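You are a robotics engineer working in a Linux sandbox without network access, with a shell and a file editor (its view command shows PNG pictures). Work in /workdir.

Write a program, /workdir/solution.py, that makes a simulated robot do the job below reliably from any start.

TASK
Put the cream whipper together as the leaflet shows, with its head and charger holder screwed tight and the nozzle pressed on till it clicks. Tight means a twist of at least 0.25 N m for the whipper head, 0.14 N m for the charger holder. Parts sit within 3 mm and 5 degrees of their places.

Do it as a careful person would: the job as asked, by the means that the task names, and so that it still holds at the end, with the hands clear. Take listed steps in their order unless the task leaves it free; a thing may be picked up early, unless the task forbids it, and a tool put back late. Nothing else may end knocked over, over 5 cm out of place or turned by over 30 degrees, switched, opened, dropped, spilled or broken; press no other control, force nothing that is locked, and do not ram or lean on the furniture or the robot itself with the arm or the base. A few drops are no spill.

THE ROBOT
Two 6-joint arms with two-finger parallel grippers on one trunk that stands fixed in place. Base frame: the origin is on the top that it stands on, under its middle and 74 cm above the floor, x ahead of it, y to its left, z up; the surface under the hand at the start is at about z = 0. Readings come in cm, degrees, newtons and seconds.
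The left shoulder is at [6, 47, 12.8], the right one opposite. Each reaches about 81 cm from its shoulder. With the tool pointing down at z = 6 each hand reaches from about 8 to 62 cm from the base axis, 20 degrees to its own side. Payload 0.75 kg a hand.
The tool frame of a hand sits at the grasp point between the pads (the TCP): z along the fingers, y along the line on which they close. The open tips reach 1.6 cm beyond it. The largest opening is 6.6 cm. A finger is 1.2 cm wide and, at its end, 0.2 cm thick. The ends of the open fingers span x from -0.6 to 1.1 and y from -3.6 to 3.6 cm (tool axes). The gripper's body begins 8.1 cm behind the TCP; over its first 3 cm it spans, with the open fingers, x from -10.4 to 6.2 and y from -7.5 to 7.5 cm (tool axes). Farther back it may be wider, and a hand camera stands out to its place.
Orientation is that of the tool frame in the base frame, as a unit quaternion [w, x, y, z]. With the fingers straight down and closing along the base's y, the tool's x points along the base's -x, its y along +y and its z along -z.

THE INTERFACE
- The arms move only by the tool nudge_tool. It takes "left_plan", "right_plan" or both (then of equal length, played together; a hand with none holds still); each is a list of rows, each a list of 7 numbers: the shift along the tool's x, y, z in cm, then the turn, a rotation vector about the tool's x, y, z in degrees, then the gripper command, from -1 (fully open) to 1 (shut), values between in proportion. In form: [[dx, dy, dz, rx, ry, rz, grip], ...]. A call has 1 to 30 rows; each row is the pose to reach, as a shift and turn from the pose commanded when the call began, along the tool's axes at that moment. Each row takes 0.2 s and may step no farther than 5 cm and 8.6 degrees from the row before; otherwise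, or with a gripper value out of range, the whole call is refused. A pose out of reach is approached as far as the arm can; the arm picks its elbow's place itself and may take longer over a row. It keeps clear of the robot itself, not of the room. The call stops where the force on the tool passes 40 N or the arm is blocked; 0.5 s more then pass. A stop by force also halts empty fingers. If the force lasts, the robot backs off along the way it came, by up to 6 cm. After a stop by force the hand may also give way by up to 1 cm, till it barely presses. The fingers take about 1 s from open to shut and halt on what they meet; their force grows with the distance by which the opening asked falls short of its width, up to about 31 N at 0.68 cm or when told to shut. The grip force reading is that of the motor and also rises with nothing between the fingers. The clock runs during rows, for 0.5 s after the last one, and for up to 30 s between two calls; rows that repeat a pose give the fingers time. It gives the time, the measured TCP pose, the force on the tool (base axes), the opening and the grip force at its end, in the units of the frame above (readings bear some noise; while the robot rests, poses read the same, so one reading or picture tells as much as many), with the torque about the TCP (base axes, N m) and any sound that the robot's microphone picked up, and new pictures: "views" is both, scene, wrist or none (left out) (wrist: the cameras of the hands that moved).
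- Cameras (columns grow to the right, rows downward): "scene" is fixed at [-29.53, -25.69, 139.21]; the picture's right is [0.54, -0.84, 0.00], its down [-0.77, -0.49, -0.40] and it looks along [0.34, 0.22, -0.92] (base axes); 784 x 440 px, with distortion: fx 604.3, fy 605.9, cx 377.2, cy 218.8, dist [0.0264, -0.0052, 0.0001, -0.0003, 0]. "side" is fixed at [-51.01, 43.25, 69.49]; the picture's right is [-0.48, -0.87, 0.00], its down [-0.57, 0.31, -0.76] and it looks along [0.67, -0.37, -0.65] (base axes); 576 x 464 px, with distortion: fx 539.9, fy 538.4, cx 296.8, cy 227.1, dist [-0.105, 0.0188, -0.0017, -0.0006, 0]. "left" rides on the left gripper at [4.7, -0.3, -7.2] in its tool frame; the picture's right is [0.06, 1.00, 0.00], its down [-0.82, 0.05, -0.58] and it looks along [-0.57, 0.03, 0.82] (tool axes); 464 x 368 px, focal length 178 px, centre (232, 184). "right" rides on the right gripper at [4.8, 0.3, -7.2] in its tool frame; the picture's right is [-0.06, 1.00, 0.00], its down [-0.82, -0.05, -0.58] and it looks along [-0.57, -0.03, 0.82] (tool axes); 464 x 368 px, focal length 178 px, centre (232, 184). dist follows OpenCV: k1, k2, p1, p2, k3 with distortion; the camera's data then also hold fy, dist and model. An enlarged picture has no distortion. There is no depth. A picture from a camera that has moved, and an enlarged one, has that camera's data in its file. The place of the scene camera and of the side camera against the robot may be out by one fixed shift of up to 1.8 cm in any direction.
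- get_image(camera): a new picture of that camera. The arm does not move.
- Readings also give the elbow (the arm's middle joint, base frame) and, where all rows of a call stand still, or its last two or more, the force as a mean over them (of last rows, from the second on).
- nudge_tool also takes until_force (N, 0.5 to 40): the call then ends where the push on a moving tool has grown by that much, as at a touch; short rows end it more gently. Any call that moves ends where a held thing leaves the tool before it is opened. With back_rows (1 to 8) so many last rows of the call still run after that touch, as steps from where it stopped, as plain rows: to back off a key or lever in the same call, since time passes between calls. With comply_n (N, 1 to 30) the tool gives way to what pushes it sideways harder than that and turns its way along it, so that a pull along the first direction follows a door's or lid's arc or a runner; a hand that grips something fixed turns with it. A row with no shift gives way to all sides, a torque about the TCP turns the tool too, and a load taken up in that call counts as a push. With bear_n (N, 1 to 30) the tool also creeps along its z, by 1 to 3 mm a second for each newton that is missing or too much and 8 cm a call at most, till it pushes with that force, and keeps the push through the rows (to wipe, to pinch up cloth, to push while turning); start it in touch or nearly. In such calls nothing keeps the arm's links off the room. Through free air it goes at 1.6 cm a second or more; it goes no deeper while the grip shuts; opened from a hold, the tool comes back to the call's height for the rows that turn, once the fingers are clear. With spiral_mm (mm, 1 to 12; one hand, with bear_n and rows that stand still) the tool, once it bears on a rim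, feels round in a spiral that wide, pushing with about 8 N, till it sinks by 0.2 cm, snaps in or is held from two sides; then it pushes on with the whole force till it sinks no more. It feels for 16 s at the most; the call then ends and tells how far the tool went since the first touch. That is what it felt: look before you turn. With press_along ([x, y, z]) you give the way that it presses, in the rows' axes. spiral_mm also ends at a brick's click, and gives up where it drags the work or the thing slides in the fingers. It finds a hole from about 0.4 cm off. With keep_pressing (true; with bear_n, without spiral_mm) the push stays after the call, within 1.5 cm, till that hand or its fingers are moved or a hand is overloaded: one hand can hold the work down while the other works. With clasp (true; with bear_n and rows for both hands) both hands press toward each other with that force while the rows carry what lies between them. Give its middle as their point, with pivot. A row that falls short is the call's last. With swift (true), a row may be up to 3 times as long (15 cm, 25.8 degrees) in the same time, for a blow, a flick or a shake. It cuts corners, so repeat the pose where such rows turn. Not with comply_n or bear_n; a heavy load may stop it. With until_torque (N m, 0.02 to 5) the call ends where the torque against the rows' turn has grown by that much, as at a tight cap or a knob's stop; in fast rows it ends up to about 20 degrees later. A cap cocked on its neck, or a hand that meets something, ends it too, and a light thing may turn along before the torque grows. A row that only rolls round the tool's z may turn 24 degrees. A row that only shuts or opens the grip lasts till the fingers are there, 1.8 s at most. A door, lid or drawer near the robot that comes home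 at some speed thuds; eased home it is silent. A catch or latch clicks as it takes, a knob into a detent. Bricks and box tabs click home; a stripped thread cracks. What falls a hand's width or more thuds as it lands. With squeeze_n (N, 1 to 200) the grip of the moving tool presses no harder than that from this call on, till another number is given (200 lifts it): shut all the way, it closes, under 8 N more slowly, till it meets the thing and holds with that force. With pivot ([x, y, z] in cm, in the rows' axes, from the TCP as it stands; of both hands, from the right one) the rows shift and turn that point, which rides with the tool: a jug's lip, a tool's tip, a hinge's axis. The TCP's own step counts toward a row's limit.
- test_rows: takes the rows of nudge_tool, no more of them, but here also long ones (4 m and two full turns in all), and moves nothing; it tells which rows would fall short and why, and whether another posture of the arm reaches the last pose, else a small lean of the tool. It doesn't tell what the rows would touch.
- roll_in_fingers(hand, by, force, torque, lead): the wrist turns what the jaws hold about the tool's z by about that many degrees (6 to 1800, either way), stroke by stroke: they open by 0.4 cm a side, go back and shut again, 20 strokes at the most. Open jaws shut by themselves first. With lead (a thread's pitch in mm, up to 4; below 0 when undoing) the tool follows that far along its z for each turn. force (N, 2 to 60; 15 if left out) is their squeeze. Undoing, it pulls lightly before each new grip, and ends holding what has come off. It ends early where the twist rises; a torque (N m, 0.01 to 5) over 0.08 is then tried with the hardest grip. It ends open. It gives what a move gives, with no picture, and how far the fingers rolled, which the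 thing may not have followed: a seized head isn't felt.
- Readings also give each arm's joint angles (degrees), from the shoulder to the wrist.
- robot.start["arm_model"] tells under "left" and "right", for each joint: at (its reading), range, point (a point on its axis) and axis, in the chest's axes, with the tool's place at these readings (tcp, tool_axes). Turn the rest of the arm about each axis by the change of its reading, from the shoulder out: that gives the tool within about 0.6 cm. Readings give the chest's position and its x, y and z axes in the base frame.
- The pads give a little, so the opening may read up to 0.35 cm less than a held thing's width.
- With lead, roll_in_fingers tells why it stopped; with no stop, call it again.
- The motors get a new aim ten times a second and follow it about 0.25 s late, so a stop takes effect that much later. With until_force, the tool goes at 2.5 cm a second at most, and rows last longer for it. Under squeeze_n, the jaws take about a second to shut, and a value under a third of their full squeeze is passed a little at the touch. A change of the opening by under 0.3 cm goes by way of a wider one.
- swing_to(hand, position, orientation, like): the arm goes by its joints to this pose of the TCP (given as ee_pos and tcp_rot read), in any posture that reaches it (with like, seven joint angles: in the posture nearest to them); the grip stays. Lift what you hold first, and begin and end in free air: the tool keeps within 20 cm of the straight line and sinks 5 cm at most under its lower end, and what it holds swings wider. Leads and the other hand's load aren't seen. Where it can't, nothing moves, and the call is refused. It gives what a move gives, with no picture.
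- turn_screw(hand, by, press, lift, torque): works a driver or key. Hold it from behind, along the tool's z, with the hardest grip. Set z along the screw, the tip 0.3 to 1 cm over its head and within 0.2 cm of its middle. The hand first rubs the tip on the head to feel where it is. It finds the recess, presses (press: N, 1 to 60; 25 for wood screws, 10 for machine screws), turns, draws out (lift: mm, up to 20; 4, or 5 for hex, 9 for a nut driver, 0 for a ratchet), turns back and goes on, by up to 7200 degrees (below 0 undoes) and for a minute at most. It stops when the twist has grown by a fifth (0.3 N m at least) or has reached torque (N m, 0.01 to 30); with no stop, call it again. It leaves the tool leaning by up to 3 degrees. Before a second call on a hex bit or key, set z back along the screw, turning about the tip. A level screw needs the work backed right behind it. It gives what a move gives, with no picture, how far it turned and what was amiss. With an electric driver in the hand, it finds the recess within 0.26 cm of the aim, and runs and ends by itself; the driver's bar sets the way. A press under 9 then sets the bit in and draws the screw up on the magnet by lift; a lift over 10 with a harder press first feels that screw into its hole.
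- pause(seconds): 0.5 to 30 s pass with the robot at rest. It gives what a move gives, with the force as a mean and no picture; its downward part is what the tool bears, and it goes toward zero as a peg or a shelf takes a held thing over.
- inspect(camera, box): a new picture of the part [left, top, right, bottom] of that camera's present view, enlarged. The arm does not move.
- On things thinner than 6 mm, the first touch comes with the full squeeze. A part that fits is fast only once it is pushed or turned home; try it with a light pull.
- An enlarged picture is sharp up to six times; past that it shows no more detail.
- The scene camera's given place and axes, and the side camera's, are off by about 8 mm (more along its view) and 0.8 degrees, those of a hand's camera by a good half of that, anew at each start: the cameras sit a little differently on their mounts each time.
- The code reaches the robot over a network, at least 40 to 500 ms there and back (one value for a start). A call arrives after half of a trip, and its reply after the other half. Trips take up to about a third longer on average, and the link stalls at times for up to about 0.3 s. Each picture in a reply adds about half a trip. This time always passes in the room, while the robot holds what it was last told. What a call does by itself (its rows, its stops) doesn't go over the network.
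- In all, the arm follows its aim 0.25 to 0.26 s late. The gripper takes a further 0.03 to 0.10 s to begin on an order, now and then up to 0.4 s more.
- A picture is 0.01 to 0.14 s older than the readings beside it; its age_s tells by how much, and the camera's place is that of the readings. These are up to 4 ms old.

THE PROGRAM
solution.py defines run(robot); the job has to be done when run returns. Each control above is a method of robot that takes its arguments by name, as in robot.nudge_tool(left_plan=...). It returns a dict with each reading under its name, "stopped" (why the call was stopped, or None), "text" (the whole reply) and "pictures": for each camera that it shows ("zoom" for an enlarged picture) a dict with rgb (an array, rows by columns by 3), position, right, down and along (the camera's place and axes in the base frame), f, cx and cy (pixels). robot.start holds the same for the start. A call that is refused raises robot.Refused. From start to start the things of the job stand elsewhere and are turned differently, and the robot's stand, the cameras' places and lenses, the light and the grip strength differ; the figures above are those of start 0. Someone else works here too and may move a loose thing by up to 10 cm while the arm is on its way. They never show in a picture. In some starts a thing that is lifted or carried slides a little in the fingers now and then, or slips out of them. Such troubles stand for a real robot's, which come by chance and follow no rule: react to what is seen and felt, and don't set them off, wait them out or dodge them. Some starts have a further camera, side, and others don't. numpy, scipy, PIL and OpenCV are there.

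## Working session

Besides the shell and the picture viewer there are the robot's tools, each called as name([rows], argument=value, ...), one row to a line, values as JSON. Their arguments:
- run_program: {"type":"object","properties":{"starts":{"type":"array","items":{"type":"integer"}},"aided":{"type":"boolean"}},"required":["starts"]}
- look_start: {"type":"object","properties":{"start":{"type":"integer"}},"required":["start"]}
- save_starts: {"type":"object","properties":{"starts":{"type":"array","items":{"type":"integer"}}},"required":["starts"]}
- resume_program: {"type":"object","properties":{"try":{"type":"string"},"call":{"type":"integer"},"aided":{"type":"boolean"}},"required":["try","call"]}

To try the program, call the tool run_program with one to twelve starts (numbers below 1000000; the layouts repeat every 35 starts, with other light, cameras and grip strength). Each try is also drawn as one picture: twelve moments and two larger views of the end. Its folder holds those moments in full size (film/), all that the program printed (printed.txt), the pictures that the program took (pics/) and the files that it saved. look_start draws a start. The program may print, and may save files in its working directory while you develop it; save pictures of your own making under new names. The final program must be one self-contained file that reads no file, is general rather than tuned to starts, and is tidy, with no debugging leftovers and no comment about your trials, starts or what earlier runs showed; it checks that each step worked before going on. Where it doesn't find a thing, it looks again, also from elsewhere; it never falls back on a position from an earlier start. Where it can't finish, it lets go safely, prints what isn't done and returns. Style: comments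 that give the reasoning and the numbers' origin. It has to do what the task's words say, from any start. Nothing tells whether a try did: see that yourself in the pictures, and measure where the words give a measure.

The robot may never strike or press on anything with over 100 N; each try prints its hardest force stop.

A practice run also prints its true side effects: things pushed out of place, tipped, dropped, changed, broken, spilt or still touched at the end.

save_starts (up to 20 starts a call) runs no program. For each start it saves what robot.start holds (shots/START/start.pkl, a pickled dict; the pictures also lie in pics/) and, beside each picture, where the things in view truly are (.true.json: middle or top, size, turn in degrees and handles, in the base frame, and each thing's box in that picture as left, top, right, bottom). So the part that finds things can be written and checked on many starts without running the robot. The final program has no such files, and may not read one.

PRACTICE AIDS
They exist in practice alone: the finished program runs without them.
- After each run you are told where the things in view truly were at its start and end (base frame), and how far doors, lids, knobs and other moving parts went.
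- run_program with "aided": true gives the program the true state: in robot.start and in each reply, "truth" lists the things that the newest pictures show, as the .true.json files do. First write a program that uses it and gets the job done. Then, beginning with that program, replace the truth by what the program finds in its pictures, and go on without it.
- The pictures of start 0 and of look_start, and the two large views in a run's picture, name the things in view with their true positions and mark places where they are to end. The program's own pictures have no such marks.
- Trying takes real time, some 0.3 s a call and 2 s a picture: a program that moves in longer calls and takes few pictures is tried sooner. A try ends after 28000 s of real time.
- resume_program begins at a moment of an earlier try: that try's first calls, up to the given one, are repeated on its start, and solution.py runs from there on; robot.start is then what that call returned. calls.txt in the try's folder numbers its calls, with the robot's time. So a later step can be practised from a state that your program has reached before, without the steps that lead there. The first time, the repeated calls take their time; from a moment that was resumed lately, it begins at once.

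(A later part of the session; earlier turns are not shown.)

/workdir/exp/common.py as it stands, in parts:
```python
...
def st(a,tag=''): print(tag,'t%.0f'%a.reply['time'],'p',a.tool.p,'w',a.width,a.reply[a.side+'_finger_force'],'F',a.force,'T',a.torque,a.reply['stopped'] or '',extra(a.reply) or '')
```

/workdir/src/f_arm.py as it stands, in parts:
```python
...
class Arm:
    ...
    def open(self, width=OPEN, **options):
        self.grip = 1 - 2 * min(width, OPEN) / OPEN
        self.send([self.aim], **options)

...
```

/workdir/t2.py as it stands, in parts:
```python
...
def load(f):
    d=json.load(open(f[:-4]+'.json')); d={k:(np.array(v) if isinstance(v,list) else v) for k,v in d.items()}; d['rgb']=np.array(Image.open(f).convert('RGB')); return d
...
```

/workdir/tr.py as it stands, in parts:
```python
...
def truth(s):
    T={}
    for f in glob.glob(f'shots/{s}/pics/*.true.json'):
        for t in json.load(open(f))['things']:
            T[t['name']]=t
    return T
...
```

```bash
cd /workdir && cat src/f_arm.py exp/common.py exp/eyes0.py exp/c1.py dv.py tr.py
```

```text
# ---------------------------------------------------------------- moving an arm

OPEN = 6.6
# Friction holds a joint until its aim leads by this much (degrees); measured by creeping each joint to and fro.
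PLAY = vec(0.17, 0.55, 0.35, 0.15, 0.17, 0.15)
STIFFNESS = vec(0.75, 3.0, 4.0, 0.17, 0.65, 0.18)  # N m per degree, from the force readings of the same trials


def down(heading):
    """Tool axes with the fingers straight down and the hand camera looking toward the heading."""
    return spin(heading) @ pitch(180)


def line(start, end, step=3.0, degrees=7.0):
    """Poses along the straight way, without the start."""
    shift, rotation = end.p - start.p, turn_of(end.R @ start.R.T)
    n = int(max(1, np.ceil(norm(shift) / step), np.ceil(norm(rotation) / degrees)))
    return [start.moved(shift * i / n, rotation * i / n) for i in range(1, n + 1)]


class Arm:
    """Takes true tool poses and commands ahead of them by each joint's play and sag, which it learns as it goes."""

    def __init__(self, robot, side, survey):
        self.robot, self.side, self.survey = robot, side, survey
        self.read(robot.start)
        self.aim = self.angles.copy()  # the joint angles last commanded; rows are given from their pose
        self.sag = np.zeros(6)
        self.grip = 1 - 2 * min(self.width, OPEN) / OPEN

    def read(self, reply):
        self.reply = reply
        w, x, y, z = reply[self.side + "_tcp_rot"]
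        self.reading = Pose(reply[self.side + "_ee_pos"], Rotation.from_quat([x, y, z, w]).as_matrix())
        mirror = -1 if self.side == "left" else 1
        told = np.delete(reply[self.side + "_joint angles"], 2) * (mirror, 1, 1, mirror, 1, mirror)
        exact = joints(self.side, self.reading, told)  # the pose is read more finely than the joints
        self.angles = exact if exact is not None and np.abs(exact - told).max() < 2 else told
        self.width = reply[self.side + "_gripper_width"]
        self.force, self.torque = vec(*reply[self.side + "_force"]), vec(*reply[self.side + "_wrist_torque"])

    @property
    def tool(self):
        return self.survey.tool(self.side, self.angles)

    def solve(self, poses, like=None):
        """Joint readings for a run of tool poses, or None where one is out of reach."""
        path, a = [], self.angles if like is None else like
        for pose in poses:
            a = self.survey.angles(self.side, pose, a)
            if a is None or (a < LOWEST).any() or (a > HIGHEST).any():
                return None
            path.append(a)
        return path

    def send(self, aims, **options):
        """Command these joint angles, in as many rows and calls as the limits per row and call need."""
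        last = self.aim
        steps = []
        for aim in aims:
            move = links(self.side, last)[2].inv() @ links(self.side, aim)[2]
            n = int(max(1, np.ceil(norm(move.p) / 4.6), np.ceil(norm(turn_of(move.R)) / 8.2)))
            steps += [last + (aim - last) * i / n for i in range(1, n + 1)]
            last = aim
        views = options.pop("views", "none")
        while steps:
            start = links(self.side, self.aim)[2].inv()
            moves = [start @ links(self.side, aim)[2] for aim in steps[:30]]
            count = next((i for i, move in enumerate(moves) if norm(turn_of(move.R)) > 170), len(moves))
            rows = [[*move.p.tolist(), *turn_of(move.R).tolist(), float(self.grip)] for move in moves[:count]]
            self.aim, steps = steps[count - 1], steps[count:]
            self.read(self.robot.nudge_tool(**{self.side + "_plan": rows}, views="none" if steps else views, **options))
            if self.reply["stopped"]:  # the robot now aims at about where it is
                self.aim, self.sag = self.angles.copy(), np.zeros(6)
                return False
        return True

    def follow(self, path, push=None, rest=0, touching=False, **options):
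        """Go through these joint readings; push is a force (N, base axes) to exert on whatever is there."""
        before = last = self.angles
        lead, aims = np.zeros(6), []
        for a in path:
            moving = np.abs(a - last) > 0.07
            lead, last = np.where(moving, PLAY * np.sign(a - last), lead), np.where(moving, a, last)
            aims.append(a + lead + self.sag + self.yielding(a, push))
        done = self.send(aims + aims[-1:] * rest, **options)
        if done and push is None and not touching:
            lag = self.aim - self.angles
            told = np.where(lead != 0, lag - lead, np.clip(self.sag, lag - PLAY, lag + PLAY))
            # Each landing scatters by 0.1 degrees, so after a short move only a part of the miss is sag.
            self.sag += np.clip(0.45 + norm(self.angles - before) / 40, 0, 1) * np.clip(told - self.sag, -1.5, 1.5)
        return done

    def yielding(self, a, force):
        """By how much the joints give under a force at the tool."""
        if force is None:
            return np.zeros(6)
        points, axes = hinges(self.side, a)
        return np.cross(axes, links(self.side, a)[2].p - points) @ force / 100 / STIFFNESS

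    def go(self, pose, step=3.0, within=None, **options):
        """Straight to a pose; with within (cm), correct until the readings say that the tool is that near."""
        done = self.follow(self.solve(line(self.tool, pose, step)), **options)
        for _ in range(6 if within and done else 0):
            if self.miss(pose) < within:
                break
            self.follow(self.solve([pose]))
        return done

    def miss(self, pose):
        off = pose.inv() @ self.tool
        return max(norm(off.p), 0.15 * norm(turn_of(off.R)))

    def open(self, width=OPEN, **options):
        self.grip = 1 - 2 * min(width, OPEN) / OPEN
        self.send([self.aim], **options)

    def shut(self, squeeze=200, **options):
        self.grip = 1
        self.send([self.aim] * 2, squeeze_n=squeeze, **options)
import pickle
np.set_printoptions(precision=2, suppress=True, linewidth=170)
def known(robot):
    S=Survey(); h='right'; S.add_camera(h,Pose()); S.add_camera('left',Pose())
    S.x[S.index[h,'joints']]=[0.79,0.31,-0.07,-2.54,-1.04,-0.44]; S.x[S.index[h,'foot']]=[-0.44,0.28,0]
    return S
def TR(r): return {t['name'].split()[-1]:t for t in r.get('truth',[])}
def short(t): return (t['centre'],t['yaw'],t['tilt'],t['foot_top_z'])
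def extra(r): return [l for l in r['text'].split('\n') if not l.startswith(('left','right_','chest','time','right joints'))]
def st(a,tag=''): print(tag,'t%.0f'%a.reply['time'],'p',a.tool.p,'w',a.width,a.reply[a.side+'_finger_force'],'F',a.force,'T',a.torque,a.reply['stopped'] or '',extra(a.reply) or '')
SHP={'gasket':GASKET,'bottle':BOTTLE,'holder':HOLDER,'head':HEAD,'charger':CHARGER,'nozzle':NOZZLE}
def tpose(t):
    p=vec(*t['centre'][:2],t['foot_top_z'][0]); R=spin(t['yaw'])
    if 'head' in t['name']: p=p-R@vec(0,0.65,0)
    return Pose(p,R)
def hview(S,a,pic):
    v=View(pic,S.camera(a.side,a.angles)); v.name=a.side; v.angles=a.angles.copy(); v.covers=[(Fingers(a.width),a.tool)]; return v
def fingers(S,a,pic):
    v=hview(S,a,pic); v.covers=[]
    f=fit(v,Fingers(a.width,True),a.tool,[.6]*3+[.4]*3,1.3*v.scale(a.tool.p),depths=np.arange(-2.1,2.2,.3)); S.add(f,'fingers'); S.solve()
def sight(S,a,pic,M):
    txt=''
    for n in M:
        v=hview(S,a,pic); p=S.mark(M[n]); d=S.doubt(v,p(SHP[n].middle),M[n])
        f=fit(v,SHP[n],p,[d+.1]*3+[.5,.5,2],3*d*v.scale(p.p)+2,[(SHP[m],S.mark(M[m])) for m in M if m!=n])
        if f.shown>.5 and f.merit>.35:
            s=S.surprise(f,M[n]); txt+=f' {n} d{d:.2f} m{f.merit:.2f} s{s:.1f}'
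            if s<6: S.add(f,M[n]); S.solve(2)
    return txt
def run(robot):
    S=known(robot); S.x[:]=0; log=[('start',robot.start)]; A={h:Arm(robot,h,S) for h in SHOULDER}
    def swing(a,q):
        n=int(np.ceil(np.abs(q-a.angles).max()/5))+1; a.follow([a.angles+(q-a.angles)*i/n for i in range(1,n+1)])
    park=vec(0,-19,91,0,109,0)
    for a in A.values():
        swing(a,park+vec(a.angles[0],0,0,0,0,a.angles[5])); swing(a,park)
    r=robot.get_image(camera='scene'); log.append(('scene',r)); v=View(r['pictures']['scene'])
    c=v.pixels(np.array([(x,y,z) for x in (-14,38) for y in (-40,40) for z in (0,10)],float)); lo=np.maximum(c.min(0),0); hi=np.minimum(c.max(0),(v.w,v.h))
    z=10/v.scale(vec(12,0,0)); size=vec(v.w,v.h)/z; lap=8*v.scale(vec(12,0,0)); n=np.ceil((hi-lo-lap)/(size-lap)).astype(int); print(n,z)
    for u in np.linspace(lo[0],max(hi[0]-size[0],0),n[0]):
        for w in np.linspace(lo[1],max(hi[1]-size[1],0),n[1]):
            log.append(('tile',robot.inspect(camera='scene',box=[int(u),int(w),int(u+size[0]),int(w+size[1])])))
    for h,a in A.items():
        s=1 if h=='left' else -1
        q=a.solve([Pose((16,s*16,29),down(0))])[0]; swing(a,park+vec(q[0],0,0,0,0,q[5])); swing(a,q); log.append((h,robot.get_image(camera=h),a.angles.copy())); swing(a,park+vec(q[0],0,0,0,0,q[5])); swing(a,park)
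    pickle.dump(log,open('log.pkl','wb'))
import sys,glob,pickle,json,time,os
for _f in sorted(glob.glob('/workdir/src/[a-k]_*.py')): exec(compile(open(_f).read(),_f,'exec'))
from mont import mont
np.set_printoptions(precision=2, suppress=True, linewidth=170)
SH={'whipper bottle':BOTTLE,'whipper gasket':GASKET,'whipper head':HEAD,'gas charger':CHARGER,'charger holder':HOLDER,'whipper nozzle':NOZZLE}
def q2R(q): return Rotation.from_quat([q[1], q[2], q[3], q[0]]).as_matrix()
def tpose(t):
    p=vec(*t['centre'][:2],t['foot_top_z'][0]); R=spin(t['yaw'])
    if 'head' in t['name']: p=p-R@vec(0,0.65,0)
    return Pose(p,R)
def draw(view,items,S=2,gain=1.3,col=(0,255,0),im=None):
    if im is None: im=np.clip(cv2.resize(view.rgb[...,::-1],None,fx=S,fy=S,interpolation=cv2.INTER_CUBIC)*float(gain),0,255).astype('u1')
    for sh,po in items:
        o=Outline(view,sh,po,[x for x in items if x[1] is not po],spacing=8/S)
        for u in (o.uv+.5)*S-.5: cv2.circle(im,tuple(np.int32(u*16)),12,col,-1,cv2.LINE_AA,4)
    return im
def crop(im,view,P,half,S=2):
    u=(view.pixels(P)+.5)*S; h=int(half*view.scale(P)*S)
    return cv2.getRectSubPix(im,(2*h,2*h),tuple(map(float,u)))
def qfit(view,sh,po,sig,reach=30,others=()):
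    sig=np.array(sig,float)
    if reach:
        o=Outline(view,sh,po,others,clip=False); s,m=o.best_shift(reach)
        c=po(sh.middle); d=view.rays(view.pixels(c)+s); po=po.moved(view.pose.p+d*((c-view.pose.p)@view.pose.axis)-c)
    x=np.zeros(6)
    for r in (8,6,4,3,2,1.5,1.5):
        o=Outline(view,sh,po,others); e,w=o.offsets(r); J=o.sensitivity(po.p)
        w=w/(1+(e/(r/2))**2)
        dx=np.linalg.solve(J.T@(w[:,None]*J)/4+np.diag(sig**-2),J.T@(w*e)/4-x/sig**2); x+=dx; po=po.moved(dx[:3],dx[3:])
    return po,float((w*(abs(e)<1.2)).mean())
import json,glob,pickle
def truth(s):
    T={}
    for f in glob.glob(f'shots/{s}/pics/*.true.json'):
        for t in json.load(open(f))['things']:
            T[t['name']]=t
    return T
if __name__=='__main__':
  for s in range(20):
    T=truth(s); st=pickle.load(open(f'shots/{s}/start.pkl','rb'))
    print(s, list(st['pictures']), st['left_ee_pos'], st['right_ee_pos'], st['chest position'], st['arm_model']['left']['point'][0])
    for k,t in sorted(T.items()): print('    ',k,t['centre'],t['size'],t['yaw'],t['tilt'])
```

```bash
cd /workdir && cat exp/m1.py exp/m4.py exp/m5.py exp/m6.py exp/m7.py; cat mont.py; python3 - <<'E'
from tr import *
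for s in range(20):
    T=truth(s); st=pickle.load(open(f'shots/{s}/start.pkl','rb'))
    print(s,'side' in st['pictures'],' '.join(f"{k.split()[-1][:4]}({t['centre'][0]:.0f},{t['centre'][1]:.0f}{',%.0f'%t['yaw'] if k.split()[-1] in('leaflet','block','head') else ''})" for k,t in sorted(T.items())))
E
```

```text
def run(robot):
    S=known(robot); a=Arm(robot,'right',S); T=TR(robot.start); log=[]
    def look(tag,*names):
        r=robot.get_image(camera='right'); log.append((tag,r,a.angles.copy())); t=TR(r)
        print(tag,[(n,short(t[n])) for n in names if n in t]); return t
    B=vec(*T['bottle']['centre'][:2],0); G=vec(*T['gasket']['centre'][:2],0); H=vec(*T['head']['centre'][:2],0)-spin(T['head']['yaw'])@vec(0,.65,0)
    R=down(70)
    def at(p,z,R=R,x=0): return Pose(p+z*UP-R@vec(x,0,TIP),R)
    def go(P,**k):
        t=a.reply['time']; a.go(P,**k); print('  miss',a.tool.p-P.p,'dt %.1f'%(a.reply['time']-t),a.sag)
    go(at(G,20)); go(at(G,2.5,x=.33),within=.08)
    go(at(G,.45,x=.33),step=.7,within=.08); 
    a.shut(); st(a,'shut')
    go(at(G,17)); t=look('g2','gasket'); hold=a.tool.inv()(vec(*t['gasket']['centre'])); print('hold',hold)
    def place(z): return Pose(B+z*UP-R@hold,R)
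    go(place(17)); go(place(14.2),within=.06); t=look('g3','gasket','bottle')
    go(place(13.4),step=.3,touching=True); st(a,'in'); look('g4','gasket','bottle')
    a.open(); st(a,'open')
    go(place(19)); look('g6','gasket','bottle')
    yaw=T['head']['yaw']; az=80; R=down(az)
    go(at(H,20,R)); go(at(H,5.,R),within=.08)
    go(at(H,.8,R),step=1); a.shut(); st(a,'shut')
    go(at(H,19,R)); t=look('h3','head'); hold=a.tool.inv()(vec(*t['head']['centre'])-spin(t['head']['yaw'])@vec(0,.65,0)-2.2*UP); print('hold',hold)
    def place(z,R): return Pose(B+z*UP-R@hold,R)
    R=down(72+150); go(place(18,down(147))); go(place(18,R)); print(a.angles); go(place(14.3,R),within=.06); look('h4','head','bottle')
    for z in (13.6,13.1,12.6,12.1):
        go(place(z,R),step=.3,touching=True); st(a,z); look('h5','head','bottle','gasket')
    pickle.dump(log,open('log.pkl','wb'))
def run(robot):
    S=Survey(); T=TR(robot.start); b=Arm(robot,'left',S); a=Arm(robot,'right',S); log=[]
    for x in (a,b): S.add_camera(x.side,x.reading.inv()@View(robot.start['pictures'][x.side]).given)
    S.x[S.index['right','joints']]=S.prior[S.index['right','joints']]=[0.79,0.31,-0.07,-2.54,-1.04,-0.44]; S.x[S.index['right','foot']]=S.prior[S.index['right','foot']]=[-0.44,0.28,0]
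    M={n:S.add_mark(tpose(T[n])) for n in SHP}
    for k in M.values(): S.sigma[S.index[k][:2]]=.05
    S.solve(); fingers(S,b,robot.start['pictures']['left'])
    for p,az in (((16,15,24),-80),((20,5,18),-120),((14,2,24),-40)):
        b.go(Pose(p,down(az))); r=robot.get_image(camera='left'); sight(S,b,r['pictures']['left'],M)
    b.go(Pose((16,15,24),down(-80)))
    def look(tag,*names):
        r=robot.get_image(camera='right'); log.append((tag,r,a.angles.copy())); t=TR(r)
        print(tag,[(n,short(t[n])) for n in names if n in t]); return t
    B,G,H=[tpose(T[n]).p for n in ('bottle','gasket','head')]
    R=down(70)
    def at(p,z,R=R,x=0): return Pose(p+z*UP-R@vec(x,0,TIP),R)
    go=a.go
    go(at(G,20)); go(at(G,2.5,x=.33),within=.08); go(at(G,.45,x=.33),step=.7,within=.08); a.shut()
    go(at(G,17)); t=look('g2','gasket'); hold=a.tool.inv()(vec(*t['gasket']['centre']))
    def place(z): return Pose(B+z*UP-R@hold,R)
    go(place(17)); go(place(14.2),within=.06); go(place(13.5),step=.3,touching=True); a.open()
    go(place(19)); t=look('g6','gasket','bottle'); B=tpose(t['bottle']).p
    R=down(80); go(at(H,20,R)); go(at(H,5.,R),within=.08); go(at(H,.8,R),step=1); a.shut()
    go(at(H,19,R)); t=look('h3','head'); hold=a.tool.inv()(vec(*t['head']['centre'])-spin(t['head']['yaw'])@vec(0,.65,0)-2.2*UP); print('hold',hold)
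    def place(z,R): return Pose(B+z*UP-R@hold,R)
    R=down(72+150); go(place(18,down(147))); go(place(18,R)); go(place(14.3,R),within=.06); go(place(12.7,R),step=.4,touching=True); look('h4','head','bottle')
    Rs=spin(-95)@pitch(95)
    def hp(back,z): return Pose(B+z*UP-spin(-95)[:,0]*back,Rs)
    q=b.solve([hp(9,20)],vec(0,0,0,0,-40,0))[0]; print(b.angles,q)
    b.follow([b.angles+(q-b.angles)*i/25 for i in range(1,26)]); print(b.angles,b.sag)
    b.go(hp(6.5,7.5),within=.1); r=robot.get_image(camera='left'); log.append(('hold',r,b.angles.copy())); st(b,'pre')
    M={'bottle':S.add_mark(Pose(B))}; S.sigma[S.index[M['bottle']][:2]]=.05; S.solve(); p=b.tool.p
    print(sight(S,b,r['pictures']['left'],M),b.tool.p-p)
    b.go(hp(5,7.5),within=.1); b.go(hp(.8,7.5),step=.7); st(b,'in'); look('','bottle'); b.shut(); st(b,'shut'); look('','bottle','head')
    log.append(('l',robot.get_image(camera='left'))); log.append(('s',robot.get_image(camera='side')))
    print(a.aim,a.sag,b.aim,b.sag)
    pickle.dump(log,open('log.pkl','wb'))
def run(robot):
    S=known(robot); S.x[S.index['left','joints']]=[0.85,0.08,-0.68,-1.8,2.31,1.45]; a=Arm(robot,'right',S); b=Arm(robot,'left',S); log=[]
    a.sag=vec(-0.21,-0.51,-0.24,0.67,0.06,-0.27); a.aim=a.angles+a.sag+[0,.5,0,0,0,2.2]
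    b.aim=vec(-78.94,44.6,88.26,27.6,-43.92,-20.91); b.sag=vec(-0.37,-0.82,-0.48,-0.66,-0.13,-0.39); b.grip=a.grip=1
    def look(tag,*names):
        r=robot.get_image(camera='right'); log.append((tag,r,a.angles.copy())); t=TR(r)
        print(tag,[(n,short(t[n])) for n in names if n in t]); return t
    a.send([a.angles+a.sag]); a.open(); a.go(a.tool.moved(7*UP)); b.open(); b.go(b.tool@Pose((0,0,-7))); b.go(b.tool.moved((3,12,16))); q=vec(-10,-30,100,0,100,0); b.follow([b.angles+(q-b.angles)*i/25 for i in range(1,26)]); print(b.angles)
    a.go(Pose((14,-19,23),down(70))); t=look('clear','head','bottle')
    H=tpose(t['head']); I=H(vec(*INLET,INLET_TOP)); print('inlet',I,'stem',H(vec(*STEM,STEM_TOP)))
    C=vec(9.3,6.2,0); R=down(150)
    def at(p,z,R,x=.3): return Pose(p+z*UP-R@vec(x,0,TIP),R)
    go=a.go; a.open(4)
    go(Pose((13,-6,20),R)); go(at(C,8,R),within=.1); go(at(C,4,R),step=1,within=.08); a.shut(); st(a,'shut'); look('c','charger')
    go(at(C,7,R)); go(Pose((12,-5,18),R)); go(Pose((13,-12,25),R)); t=look('c','charger'); hold=a.tool.inv()(vec(*t['charger']['centre'])-3.25*UP); print(hold)
    def place(z): return Pose(I+z*UP-R@hold,R)
    go(place(2.5)); go(place(.3),within=.06); look('over','charger','head')
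    for z in (-.4,-1,-1.5,-2):
        go(place(z),step=.3,touching=True); st(a,z); look('','charger')
        if a.tool.p[2]-place(z).p[2]>.25: break
    a.open(4); st(a,'open'); look('','charger','head'); go(a.tool.moved(4*UP)); a.open(); t=look('up','charger','head')
    D=vec(4.7,-10.9,0); R=down(200)
    go(Pose((8,-11,25),R)); go(at(D,9,R),within=.1); go(at(D,4.7,R),step=1,within=.08); a.shut(); st(a,'shut')
    go(at(D,27,R)); t=look('d','holder','charger'); hold=a.tool.inv()(vec(*t['holder']['centre'])-3.6*UP); print(hold)
    R=down(222); go(place(6.5)); look('','holder','charger'); go(place(3),step=1); go(place(.5),within=.06); look('over','holder','head','charger')
    for z in (-.3,-.8,-1.3):
        go(place(z),step=.3,touching=True); st(a,z); look('','holder')
        if a.tool.p[2]-place(z).p[2]>.2: break
    print(a.aim,a.sag,b.aim,b.sag)
    pickle.dump(log,open('log.pkl','wb'))
def run(robot):
    S=known(robot); S.x[S.index['left','joints']]=[0.85,0.08,-0.68,-1.8,2.31,1.45]; S.x[S.index['left','foot']]=[.05,-.25,-.1]; a=Arm(robot,'right',S); b=Arm(robot,'left',S); log=[]
    a.aim=vec(68.28,-16.65,110.59,2.87,88.51,-153.03); a.sag=vec(-0.55,0.63,-0.27,0.33,0.55,-1.09); a.grip=1
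    b.aim=vec(-9.94,-31.44,99.64,-0.58,100.11,-0.25); b.sag=vec(0.54,0.27,-0.39,-0.53,0.44,0.43); b.grip=-1
    def look(tag,*names):
        r=robot.get_image(camera='right'); log.append((tag,r,a.angles.copy())); t=TR(r)
        print(tag,[(n,short(t[n])) for n in names if n in t]); return t
    B=vec(14.4,-20.6,0); Rs=spin(-95)@pitch(95)
    def hp(back,z): return Pose(B+z*UP-spin(-95)[:,0]*back,Rs)
    q=b.solve([hp(20,24)],vec(0,0,0,0,-40,0))[0]
    b.follow([b.angles+(q-b.angles)*i/25 for i in range(1,26)]); b.go(hp(9,14)); b.go(hp(6.5,7.5),within=.1)
    b.go(hp(5,7.5),within=.1); b.go(hp(.8,7.5),step=.7); b.shut(); st(b,'shut'); look('','bottle','holder')
    P0=a.tool; hold=vec(0.19,.11,6.22); C=P0(hold); st(a,'s')
    def pose(d,z): return Pose(C+z*UP,spin(-d)@P0.R)@Pose(-hold)
    d=0; total=0; stop=False
    for stroke in range(6):
        while d<300 and not stop:
            path=[pose(d+e,-(total+e)/360*.2-.05) for e in np.arange(7.5,61,7.5)]; r0=a.angles[5]
            stop=not a.follow(a.solve(path),touching=True,until_torque=.12); d+=60; total+=60; print(total,'%.0f'%(a.angles[5]-r0),'z %.2f'%a.tool.p[2],a.width,'Fz',a.force[2],'Tz',a.torque[2],'lag %.2f'%(a.aim-a.angles)[5],extra(a.reply) or '')
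        look('','holder','bottle')
        if stop: break
        z=-total/360*.2; a.open(4.5); a.follow(a.solve([pose(e,z) for e in np.arange(292.5,-1,-7.5)])); d=0; a.shut()
    a0=a.aim.copy()
    for d in np.arange(3,25,3):
        a.send([a0+vec(0,0,0,0,0,d)]); print(d,a.width,'Fz',a.force[2],'Tz',a.torque[2],'lag %.2f'%(a.aim-a.angles)[5],extra(a.reply) or '',end=''); look('','holder')
    pickle.dump(log,open('log.pkl','wb'))
def run(robot):
    S=known(robot); S.x[S.index['left','joints']]=[0.85,0.08,-0.68,-1.8,2.31,1.45]; a=Arm(robot,'right',S); b=Arm(robot,'left',S); log=[]
    a.aim=a.angles+[0,.5,0,0,0,1.5]; b.grip=a.grip=1
    def look(tag,*names):
        r=robot.get_image(camera='right'); log.append((tag,r,a.angles.copy())); t=TR(r)
        print(tag,[(n,short(t[n])) for n in names if n in t]); return t
    a.send([a.angles]); a.open(); a.go(a.tool.moved(6*UP)); b.open(); b.go(b.tool@Pose((0,0,-7))); b.go(b.tool.moved((3,12,16))); q=vec(-10,-30,100,0,100,0); b.follow([b.angles+(q-b.angles)*i/25 for i in range(1,26)])
    a.go(Pose((16,-18,26),down(40))); t=look('clear','head','bottle')
    H=tpose(t['head']); I=H(vec(*STEM,STEM_TOP)); print('stem',I)
    def lean(az): return spin(az)@pitch(165)
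    C=vec(24.1,-1,0); R=lean(30)
    def at(p,z,R,x=.3): return Pose(p+z*UP-R@vec(x,0,TIP),R)
    go=a.go; a.open(3.5)
    go(Pose((20,-8,24),R)); go(at(C,6,R),within=.1); go(at(C,2.2,R),step=1,within=.08); a.shut(); st(a,'shut'); look('c','nozzle')
    go(at(C,15,R)); R=lean(H.yaw); go(Pose((14,-11,26),R)); t=look('c','nozzle'); hold=a.tool.inv()(vec(*t['nozzle']['centre'])-2.2*UP); print(hold)
    def place(z): return Pose(I+z*UP-R@hold,R)
    go(place(7)); go(place(2.5)); go(place(.3),within=.06); look('over','nozzle','head')
    for z in (-.3,-.6,-.9,-1.2):
        go(place(z),step=.3,touching=True); st(a,z); look('','nozzle')
        if a.tool.p[2]-place(z).p[2]>.2: break
    P=a.tool
    for f in (4,8,12,16,20):
        a.follow(a.solve([P.moved(-.1*UP)]),push=-f*UP,rest=1); st(a,f); look('','nozzle','bottle')
        if 'click' in a.reply['text']: print(a.reply.keys()); break
    pickle.dump(log,open('log.pkl','wb'))
import sys, cv2, numpy as np
def mont(files, out, cols=2, w=700):
    ims=[]
    for f in files:
        im=cv2.imread(f) if isinstance(f,str) else f
        s=w/im.shape[1]
        im=cv2.resize(im,None,fx=s,fy=s,interpolation=cv2.INTER_AREA if s<1 else cv2.INTER_CUBIC)
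        if isinstance(f,str): cv2.putText(im,f.split('/')[-1][:-4],(3,14),0,0.5,(0,255,255),1)
        ims.append(im)
    h=max(i.shape[0] for i in ims)
    rows=(len(ims)+cols-1)//cols
    M=np.zeros((rows*h,cols*w,3),np.uint8)
    for k,i in enumerate(ims):
        M[(k//cols)*h:(k//cols)*h+i.shape[0],(k%cols)*w:(k%cols)*w+i.shape[1]]=i[:,:w]
    cv2.imwrite(out,M)
if __name__=='__main__':
    mont(sys.argv[4:],sys.argv[1],int(sys.argv[2]),int(sys.argv[3]))
0 True bloc(14,25,-84) hold(10,-3) cup(46,36) char(18,31) bott(9,10) gask(-3,29) head(-1,-20,-41) nozz(-10,-1)
1 True bloc(6,-25,96) hold(30,24) char(19,-25) bott(9,13) gask(13,-3) head(24,10,123) nozz(7,-16)
2 True hold(10,-7) char(13,-11) bott(23,-14) gask(20,-5) head(22,18,-29) nozz(5,24)
3 True bloc(19,20,-84) hold(28,-18) cup(51,31) char(-0,15) leaf(44,-6,-88) bott(10,-2) gask(8,12) head(17,-13,-11) nozz(4,-15)
4 True hold(18,31) char(14,8) bott(19,1) gask(11,-11) head(2,15,-118) nozz(21,13)
5 True bloc(19,20,-84) hold(6,-14) cup(51,31) char(6,22) leaf(43,2,-99) bott(15,-1) gask(9,9) head(-2,14,136) nozz(24,-11)
6 True hold(5,-11) cup(51,21) char(9,6) bott(15,-20) gask(24,-13) head(-2,-20,170) nozz(24,-1)
7 True hold(22,20) char(5,-20) bott(8,11) gask(14,-18) head(13,-1,-66) nozz(7,28)
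8 True bloc(19,20,-84) hold(24,-31) cup(51,31) char(15,13) leaf(39,-4,-106) bott(1,-16) gask(14,-2) head(8,12,177) nozz(13,-22)
9 True bloc(1,-20,96) hold(20,18) char(24,6) bott(11,-12) gask(20,-0) head(8,21,-77) nozz(-2,12)
10 True hold(10,-20) cup(46,26) char(8,-1) leaf(40,-15,-79) bott(2,-10) gask(19,-2) head(5,-29,36) nozz(14,-28)
11 True hold(23,-35) cup(51,21) char(8,-6) leaf(41,-9,-95) bott(4,-31) gask(20,-19) head(-2,-13,-174) nozz(18,-3)
12 True hold(22,9) char(18,-0) bott(8,27) gask(-3,11) head(14,8,-85) nozz(2,21)
13 True hold(4,-9) char(23,-29) bott(2,-16) gask(18,-15) head(15,21,-73) nozz(14,-8)
14 True hold(11,-4) char(5,-14) bott(20,-9) gask(2,-22) head(15,-23,-140) nozz(11,17)
15 True bloc(19,30,-84) hold(4,-10) cup(51,41) char(9,6) leaf(47,10,-91) bott(20,12) gask(10,16) head(18,-7,-66) nozz(29,-2)
16 True hold(20,-10) char(19,5) bott(6,-10) gask(29,-5) head(19,-20,108) nozz(10,1)
17 True bloc(19,30,-84) hold(15,-16) cup(51,41) char(10,19) leaf(35,-2,-84) bott(9,8) gask(18,16) head(13,-7,-132) nozz(-4,12)
18 True hold(27,-11) char(21,-13) bott(18,-36) gask(15,-16) head(11,17,131) nozz(4,22)
19 True bloc(11,-30,96) hold(27,2) char(7,-16) bott(24,-16) gask(28,-25) head(34,-14,-51) nozz(3,7)
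```

```bash
cd /workdir && cat > t16.py <<'E'
from dv import *
fs=[]
for s in range(10):
    L=pickle.load(open(f'runs/020_start{s}/log.pkl','rb'))
    for e in L:
        if e[0]=='scene':
            cv2.imwrite(f'v/sc{s}.png',e[1]['pictures']['scene']['rgb'][...,::-1]); fs.append(f'v/sc{s}.png')
print(fs)
E
python3 t16.py; python3 mont.py v/m.png 2 784 v/sc0.png v/sc1.png v/sc2.png v/sc3.png v/sc4.png v/sc5.png v/sc6.png v/sc7.png v/sc8.png v/sc9.png
```

```text
['v/sc0.png', 'v/sc1.png', 'v/sc2.png', 'v/sc3.png', 'v/sc4.png', 'v/sc5.png', 'v/sc6.png', 'v/sc7.png', 'v/sc8.png', 'v/sc9.png']
```

View /workdir/v/m.png

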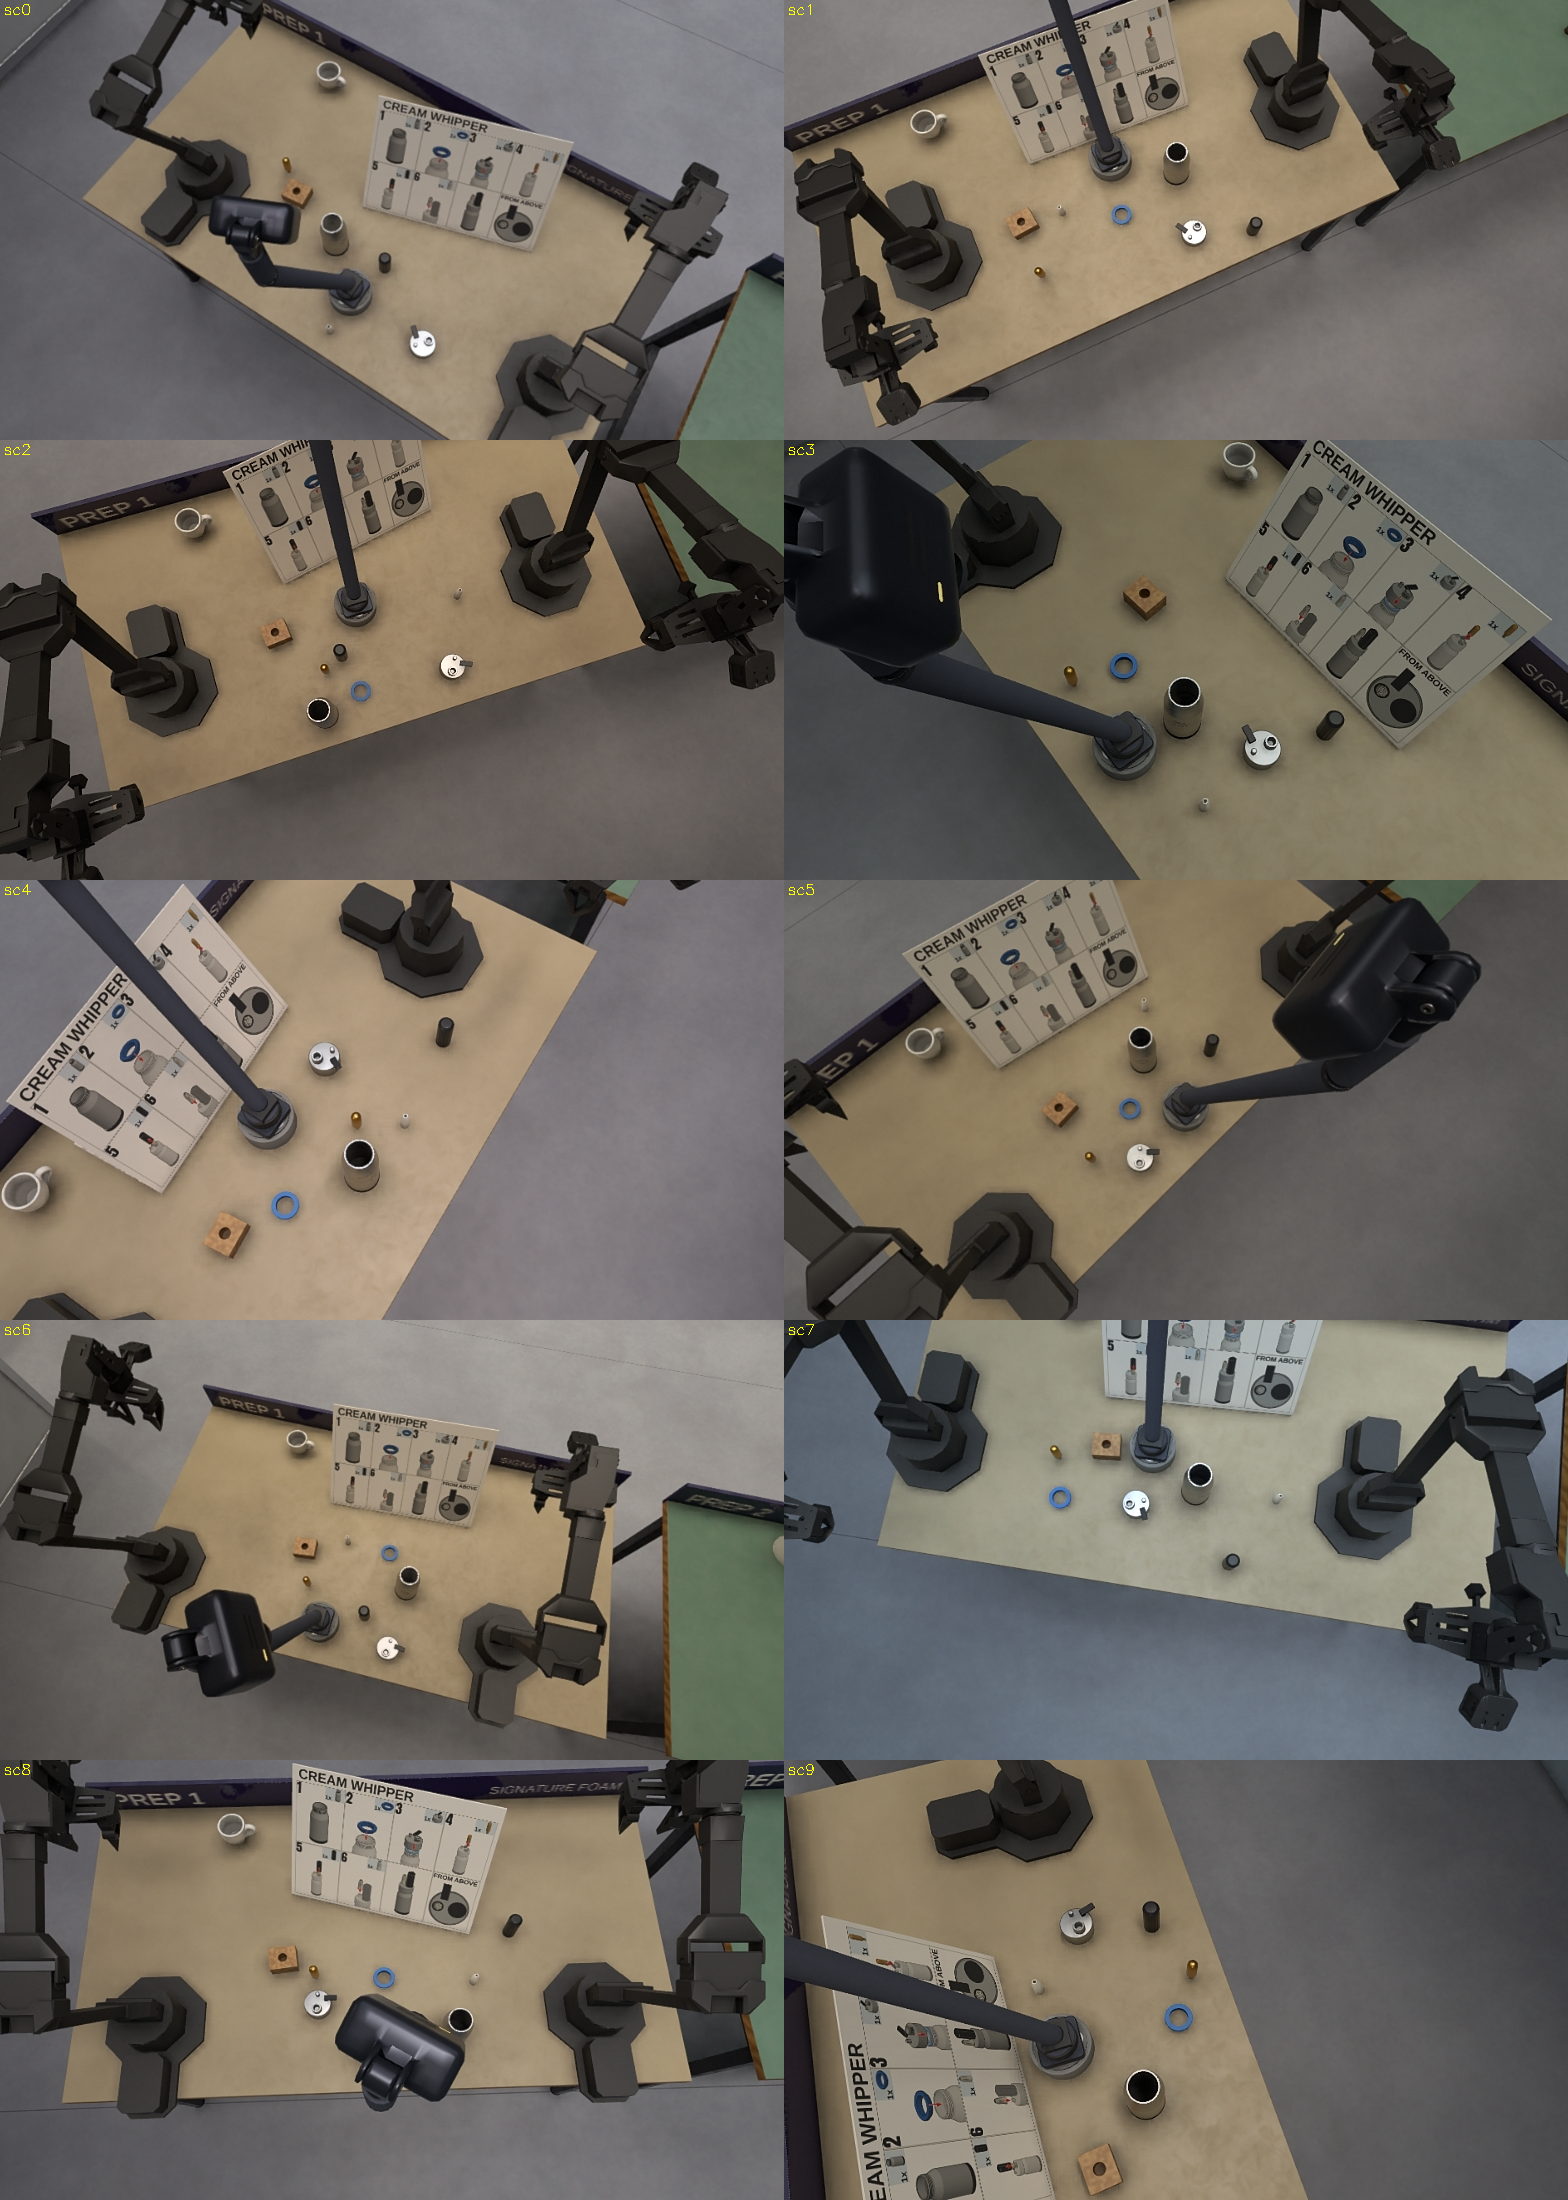

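run_program(starts=[10,11,12,13,14,15,16,17,18,19], aided=true)

```text
start 10: the program ran to its end; ended at 31 s after 21 calls; force stops 0; side effects: none; picture: runs/021_start10/film.png
truly, at the start (base frame, cm): whipper bottle middle [2.1, -10.2, 6.7], turned 73.0 degrees; whipper gasket middle [18.9, -2.2, 0.6], turned 68.0 degrees; gas charger middle [7.8, -0.9, 3.3], turned -117.0 degrees; whipper head middle [4.9, -29.2, 2.2], turned 36.0 degrees; charger holder middle [9.6, -19.5, 3.6], turned 18.0 degrees; whipper nozzle middle [14.4, -28.2, 2.2], turned 78.0 degrees; leaflet middle [39.8, -15.1, 13.3], turned -79.0 degrees; espresso cup middle [46.0, 26.0, 2.8], turned -90.0 degrees
truly, at the end (base frame, cm): whipper bottle middle [2.1, -10.2, 6.7], turned 73.0 degrees; whipper gasket middle [18.9, -2.2, 0.6], turned 68.0 degrees; gas charger middle [7.8, -0.9, 3.3], turned -117.0 degrees; whipper head middle [4.9, -29.2, 2.2], turned 36.0 degrees; charger holder middle [9.6, -19.5, 3.6], turned 18.0 degrees; whipper nozzle middle [14.4, -28.2, 2.2], turned 78.0 degrees; espresso cup middle [46.0, 26.0, 2.8], turned -90.0 degrees; leaflet middle [39.8, -15.1, 13.3], turned -79.0 degrees
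[2 3] 2.4166122300457467

start 11: the program ran to its end; ended at 35 s after 19 calls; force stops 0; side effects: none; picture: runs/021_start11/film.png
truly, at the start (base frame, cm): whipper bottle middle [3.5, -31.0, 6.7], turned 95.0 degrees; whipper gasket middle [19.5, -18.8, 0.6], turned 109.0 degrees; gas charger middle [8.3, -5.9, 3.3], turned -79.0 degrees; whipper head middle [-2.0, -13.2, 2.2], turned -174.0 degrees; charger holder middle [23.4, -35.2, 3.6], turned 98.0 degrees; whipper nozzle middle [18.0, -3.1, 2.2], turned 156.0 degrees; leaflet middle [41.2, -9.0, 13.3], turned -95.0 degrees; espresso cup middle [51.0, 21.0, 2.8], turned -90.0 degrees
truly, at the end (base frame, cm): whipper bottle middle [3.5, -31.0, 6.7], turned 95.0 degrees; whipper gasket middle [19.5, -18.8, 0.6], turned 109.0 degrees; gas charger middle [8.3, -5.9, 3.3], turned -79.0 degrees; whipper head middle [-2.0, -13.2, 2.2], turned -174.0 degrees; charger holder middle [23.4, -35.2, 3.6], turned 98.0 degrees; whipper nozzle middle [18.0, -3.1, 2.2], turned 156.0 degrees; espresso cup middle [51.0, 21.0, 2.8], turned -90.0 degrees
[2 2] 2.419528967082941

start 12: the program ran to its end; ended at 38 s after 21 calls; force stops 0; side effects: none; picture: runs/021_start12/film.png
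truly, at the start (base frame, cm): whipper bottle middle [8.5, 27.0, 6.7], turned -99.0 degrees; whipper gasket middle [-2.8, 11.4, 0.6], turned -103.0 degrees; gas charger middle [17.8, -0.4, 3.3], turned -52.0 degrees; whipper head middle [13.9, 8.2, 2.2], turned -85.0 degrees; charger holder middle [22.1, 8.8, 3.6], turned -100.0 degrees; whipper nozzle middle [1.9, 21.3, 2.2], turned -78.0 degrees
truly, at the end (base frame, cm): whipper bottle middle [8.5, 27.0, 6.7], turned -99.0 degrees; whipper gasket middle [-2.8, 11.4, 0.6], turned -103.0 degrees; gas charger middle [17.8, -0.4, 3.3], turned -52.0 degrees; whipper head middle [13.9, 8.2, 2.2], turned -85.0 degrees; charger holder middle [22.1, 8.8, 3.6], turned -100.0 degrees; whipper nozzle middle [1.9, 21.3, 2.2], turned -78.0 degrees
[2 3] 1.870158828425598

start 13: the program ran to its end; ended at 31 s after 19 calls; force stops 0; side effects: none; picture: runs/021_start13/film.png
truly, at the start (base frame, cm): whipper bottle middle [1.9, -16.3, 6.7], turned -83.0 degrees; whipper gasket middle [18.0, -15.2, 0.6], turned -39.0 degrees; gas charger middle [23.1, -28.6, 3.3], turned -3.0 degrees; whipper head middle [14.8, 20.6, 2.2], turned -73.0 degrees; charger holder middle [4.4, -9.3, 3.6], turned -56.0 degrees; whipper nozzle middle [13.5, -7.6, 2.2], turned -97.0 degrees
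truly, at the end (base frame, cm): whipper bottle middle [1.9, -16.3, 6.7], turned -83.0 degrees; whipper gasket middle [18.0, -15.2, 0.6], turned -39.0 degrees; gas charger middle [23.1, -28.6, 3.3], turned -3.0 degrees; whipper head middle [14.8, 20.6, 2.2], turned -73.0 degrees; charger holder middle [4.4, -9.3, 3.6], turned -56.0 degrees; whipper nozzle middle [13.5, -7.6, 2.2], turned -97.0 degrees
[2 2] 2.4307581758682053

start 14: the program ran to its end; ended at 28 s after 19 calls; force stops 0; side effects: none; picture: runs/021_start14/film.png
truly, at the start (base frame, cm): whipper bottle middle [20.0, -9.0, 6.7], turned -129.0 degrees; whipper gasket middle [2.4, -22.5, 0.6], turned -89.0 degrees; gas charger middle [5.2, -14.4, 3.3], turned 87.0 degrees; whipper head middle [15.2, -22.6, 2.2], turned -140.0 degrees; charger holder middle [10.8, -4.1, 3.6], turned 52.0 degrees; whipper nozzle middle [10.9, 16.8, 2.2], turned 100.0 degrees
truly, at the end (base frame, cm): whipper bottle middle [20.0, -9.0, 6.7], turned -129.0 degrees; whipper gasket middle [2.4, -22.5, 0.6], turned -89.0 degrees; gas charger middle [5.2, -14.4, 3.3], turned 87.0 degrees; whipper head middle [15.2, -22.6, 2.2], turned -140.0 degrees; charger holder middle [10.8, -4.1, 3.6], turned 52.0 degrees; whipper nozzle middle [10.9, 16.8, 2.2], turned 100.0 degrees
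[2 2] 1.8425059588424617

start 15: the program ran to its end; ended at 31 s after 19 calls; force stops 0; side effects: none; picture: runs/021_start15/film.png
truly, at the start (base frame, cm): whipper bottle middle [20.2, 11.9, 6.7], turned -98.0 degrees; whipper gasket middle [9.6, 16.2, 0.6], turned 137.0 degrees; gas charger middle [8.7, 6.1, 3.3], turned -72.0 degrees; whipper head middle [18.3, -7.2, 2.2], turned -66.0 degrees; charger holder middle [4.2, -10.0, 3.6], turned -177.0 degrees; whipper nozzle middle [29.0, -2.1, 2.2], turned 174.0 degrees; charger block middle [19.0, 30.0, 1.6], turned -84.0 degrees; leaflet middle [46.6, 10.0, 13.3], turned -91.0 degrees; espresso cup middle [51.0, 41.0, 2.8], turned -90.0 degrees
truly, at the end (base frame, cm): whipper bottle middle [20.2, 11.9, 6.7], turned -98.0 degrees; whipper gasket middle [9.6, 16.2, 0.6], turned 137.0 degrees; gas charger middle [8.7, 6.1, 3.3], turned -72.0 degrees; whipper head middle [18.3, -7.2, 2.2], turned -66.0 degrees; charger holder middle [4.2, -10.0, 3.6], turned -177.0 degrees; whipper nozzle middle [29.0, -2.1, 2.2], turned 174.0 degrees; espresso cup middle [51.0, 41.0, 2.8], turned -90.0 degrees; charger block middle [19.0, 30.0, 1.6], turned -84.0 degrees
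[2 2] 2.297934277586724

start 16: the program ran to its end; ended at 34 s after 19 calls; force stops 0; side effects: none; picture: runs/021_start16/film.png
truly, at the start (base frame, cm): whipper bottle middle [6.5, -10.0, 6.7], turned -140.0 degrees; whipper gasket middle [29.0, -5.2, 0.6], turned -42.0 degrees; gas charger middle [18.9, 5.1, 3.3], turned 126.0 degrees; whipper head middle [18.6, -19.8, 2.2], turned 108.0 degrees; charger holder middle [20.3, -9.6, 3.6], turned -119.0 degrees; whipper nozzle middle [9.5, 1.0, 2.2], turned 90.0 degrees
truly, at the end (base frame, cm): whipper bottle middle [6.5, -10.0, 6.7], turned -140.0 degrees; whipper gasket middle [29.0, -5.2, 0.6], turned -42.0 degrees; gas charger middle [18.9, 5.1, 3.3], turned 126.0 degrees; whipper head middle [18.6, -19.8, 2.2], turned 108.0 degrees; charger holder middle [20.3, -9.6, 3.6], turned -119.0 degrees; whipper nozzle middle [9.5, 1.0, 2.2], turned 90.0 degrees; charger block middle [6.0, -25.0, 1.6], turned 96.0 degrees
[2 2] 1.9229612926446487

start 17: the program ran to its end; ended at 32 s after 19 calls; force stops 0; side effects: none; picture: runs/021_start17/film.png
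truly, at the start (base frame, cm): whipper bottle middle [8.8, 7.6, 6.7], turned 170.0 degrees; whipper gasket middle [17.8, 16.5, 0.6], turned 29.0 degrees; gas charger middle [9.6, 18.7, 3.3], turned 136.0 degrees; whipper head middle [13.3, -7.2, 2.2], turned -132.0 degrees; charger holder middle [15.3, -15.7, 3.6], turned 76.0 degrees; whipper nozzle middle [-3.6, 12.1, 2.2], turned -123.0 degrees; leaflet middle [35.3, -2.5, 13.3], turned -84.0 degrees; espresso cup middle [51.0, 41.0, 2.8], turned -90.0 degrees; charger block middle [19.0, 30.0, 1.6], turned -84.0 degrees
truly, at the end (base frame, cm): whipper bottle middle [8.8, 7.6, 6.7], turned 170.0 degrees; whipper gasket middle [17.8, 16.5, 0.6], turned 29.0 degrees; gas charger middle [9.6, 18.7, 3.3], turned 136.0 degrees; whipper head middle [13.3, -7.2, 2.2], turned -132.0 degrees; charger holder middle [15.3, -15.7, 3.6], turned 76.0 degrees; whipper nozzle middle [-3.6, 12.1, 2.2], turned -123.0 degrees; espresso cup middle [51.0, 41.0, 2.8], turned -90.0 degrees; charger block middle [19.0, 30.0, 1.6], turned -84.0 degrees
[2 2] 1.919104147424302

start 18: the program ran to its end; ended at 31 s after 19 calls; force stops 0; side effects: none; picture: runs/021_start18/film.png
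truly, at the start (base frame, cm): whipper bottle middle [17.8, -35.8, 6.7], turned 121.0 degrees; whipper gasket middle [14.6, -16.3, 0.6], turned -93.0 degrees; gas charger middle [20.7, -13.4, 3.3], turned -100.0 degrees; whipper head middle [11.4, 17.1, 2.2], turned 131.0 degrees; charger holder middle [26.9, -11.1, 3.6], turned -149.0 degrees; whipper nozzle middle [4.2, 21.9, 2.2], turned -19.0 degrees
truly, at the end (base frame, cm): whipper bottle middle [17.8, -35.8, 6.7], turned 121.0 degrees; whipper gasket middle [14.6, -16.3, 0.6], turned -93.0 degrees; gas charger middle [20.7, -13.4, 3.3], turned -100.0 degrees; whipper head middle [11.4, 17.1, 2.2], turned 131.0 degrees; charger holder middle [26.9, -11.1, 3.6], turned -149.0 degrees; whipper nozzle middle [4.2, 21.9, 2.2], turned -19.0 degrees; charger block middle [6.0, -30.0, 1.6], turned 96.0 degrees
[2 2] 1.8587387293579292

start 19: the program ran to its end; ended at 25 s after 21 calls; force stops 0; side effects: none; picture: runs/021_start19/film.png
truly, at the start (base frame, cm): whipper bottle middle [23.7, -16.0, 6.7], turned 8.0 degrees; whipper gasket middle [27.5, -25.3, 0.6], turned -169.0 degrees; gas charger middle [6.9, -15.5, 3.3], turned -106.0 degrees; whipper head middle [34.5, -13.7, 2.2], turned -51.0 degrees; charger holder middle [26.6, 2.3, 3.6], turned -175.0 degrees; whipper nozzle middle [3.0, 7.4, 2.2], turned 106.0 degrees; charger block middle [11.0, -30.0, 1.6], turned 96.0 degrees
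truly, at the end (base frame, cm): whipper bottle middle [23.7, -16.0, 6.7], turned 8.0 degrees; whipper gasket middle [27.5, -25.3, 0.6], turned -169.0 degrees; gas charger middle [6.9, -15.5, 3.3], turned -106.0 degrees; whipper head middle [34.5, -13.7, 2.2], turned -51.0 degrees; charger holder middle [26.6, 2.3, 3.6], turned -175.0 degrees; whipper nozzle middle [3.0, 7.4, 2.2], turned 106.0 degrees; charger block middle [11.0, -30.0, 1.6], turned 96.0 degrees
[2 3] 2.4363129306812796
```

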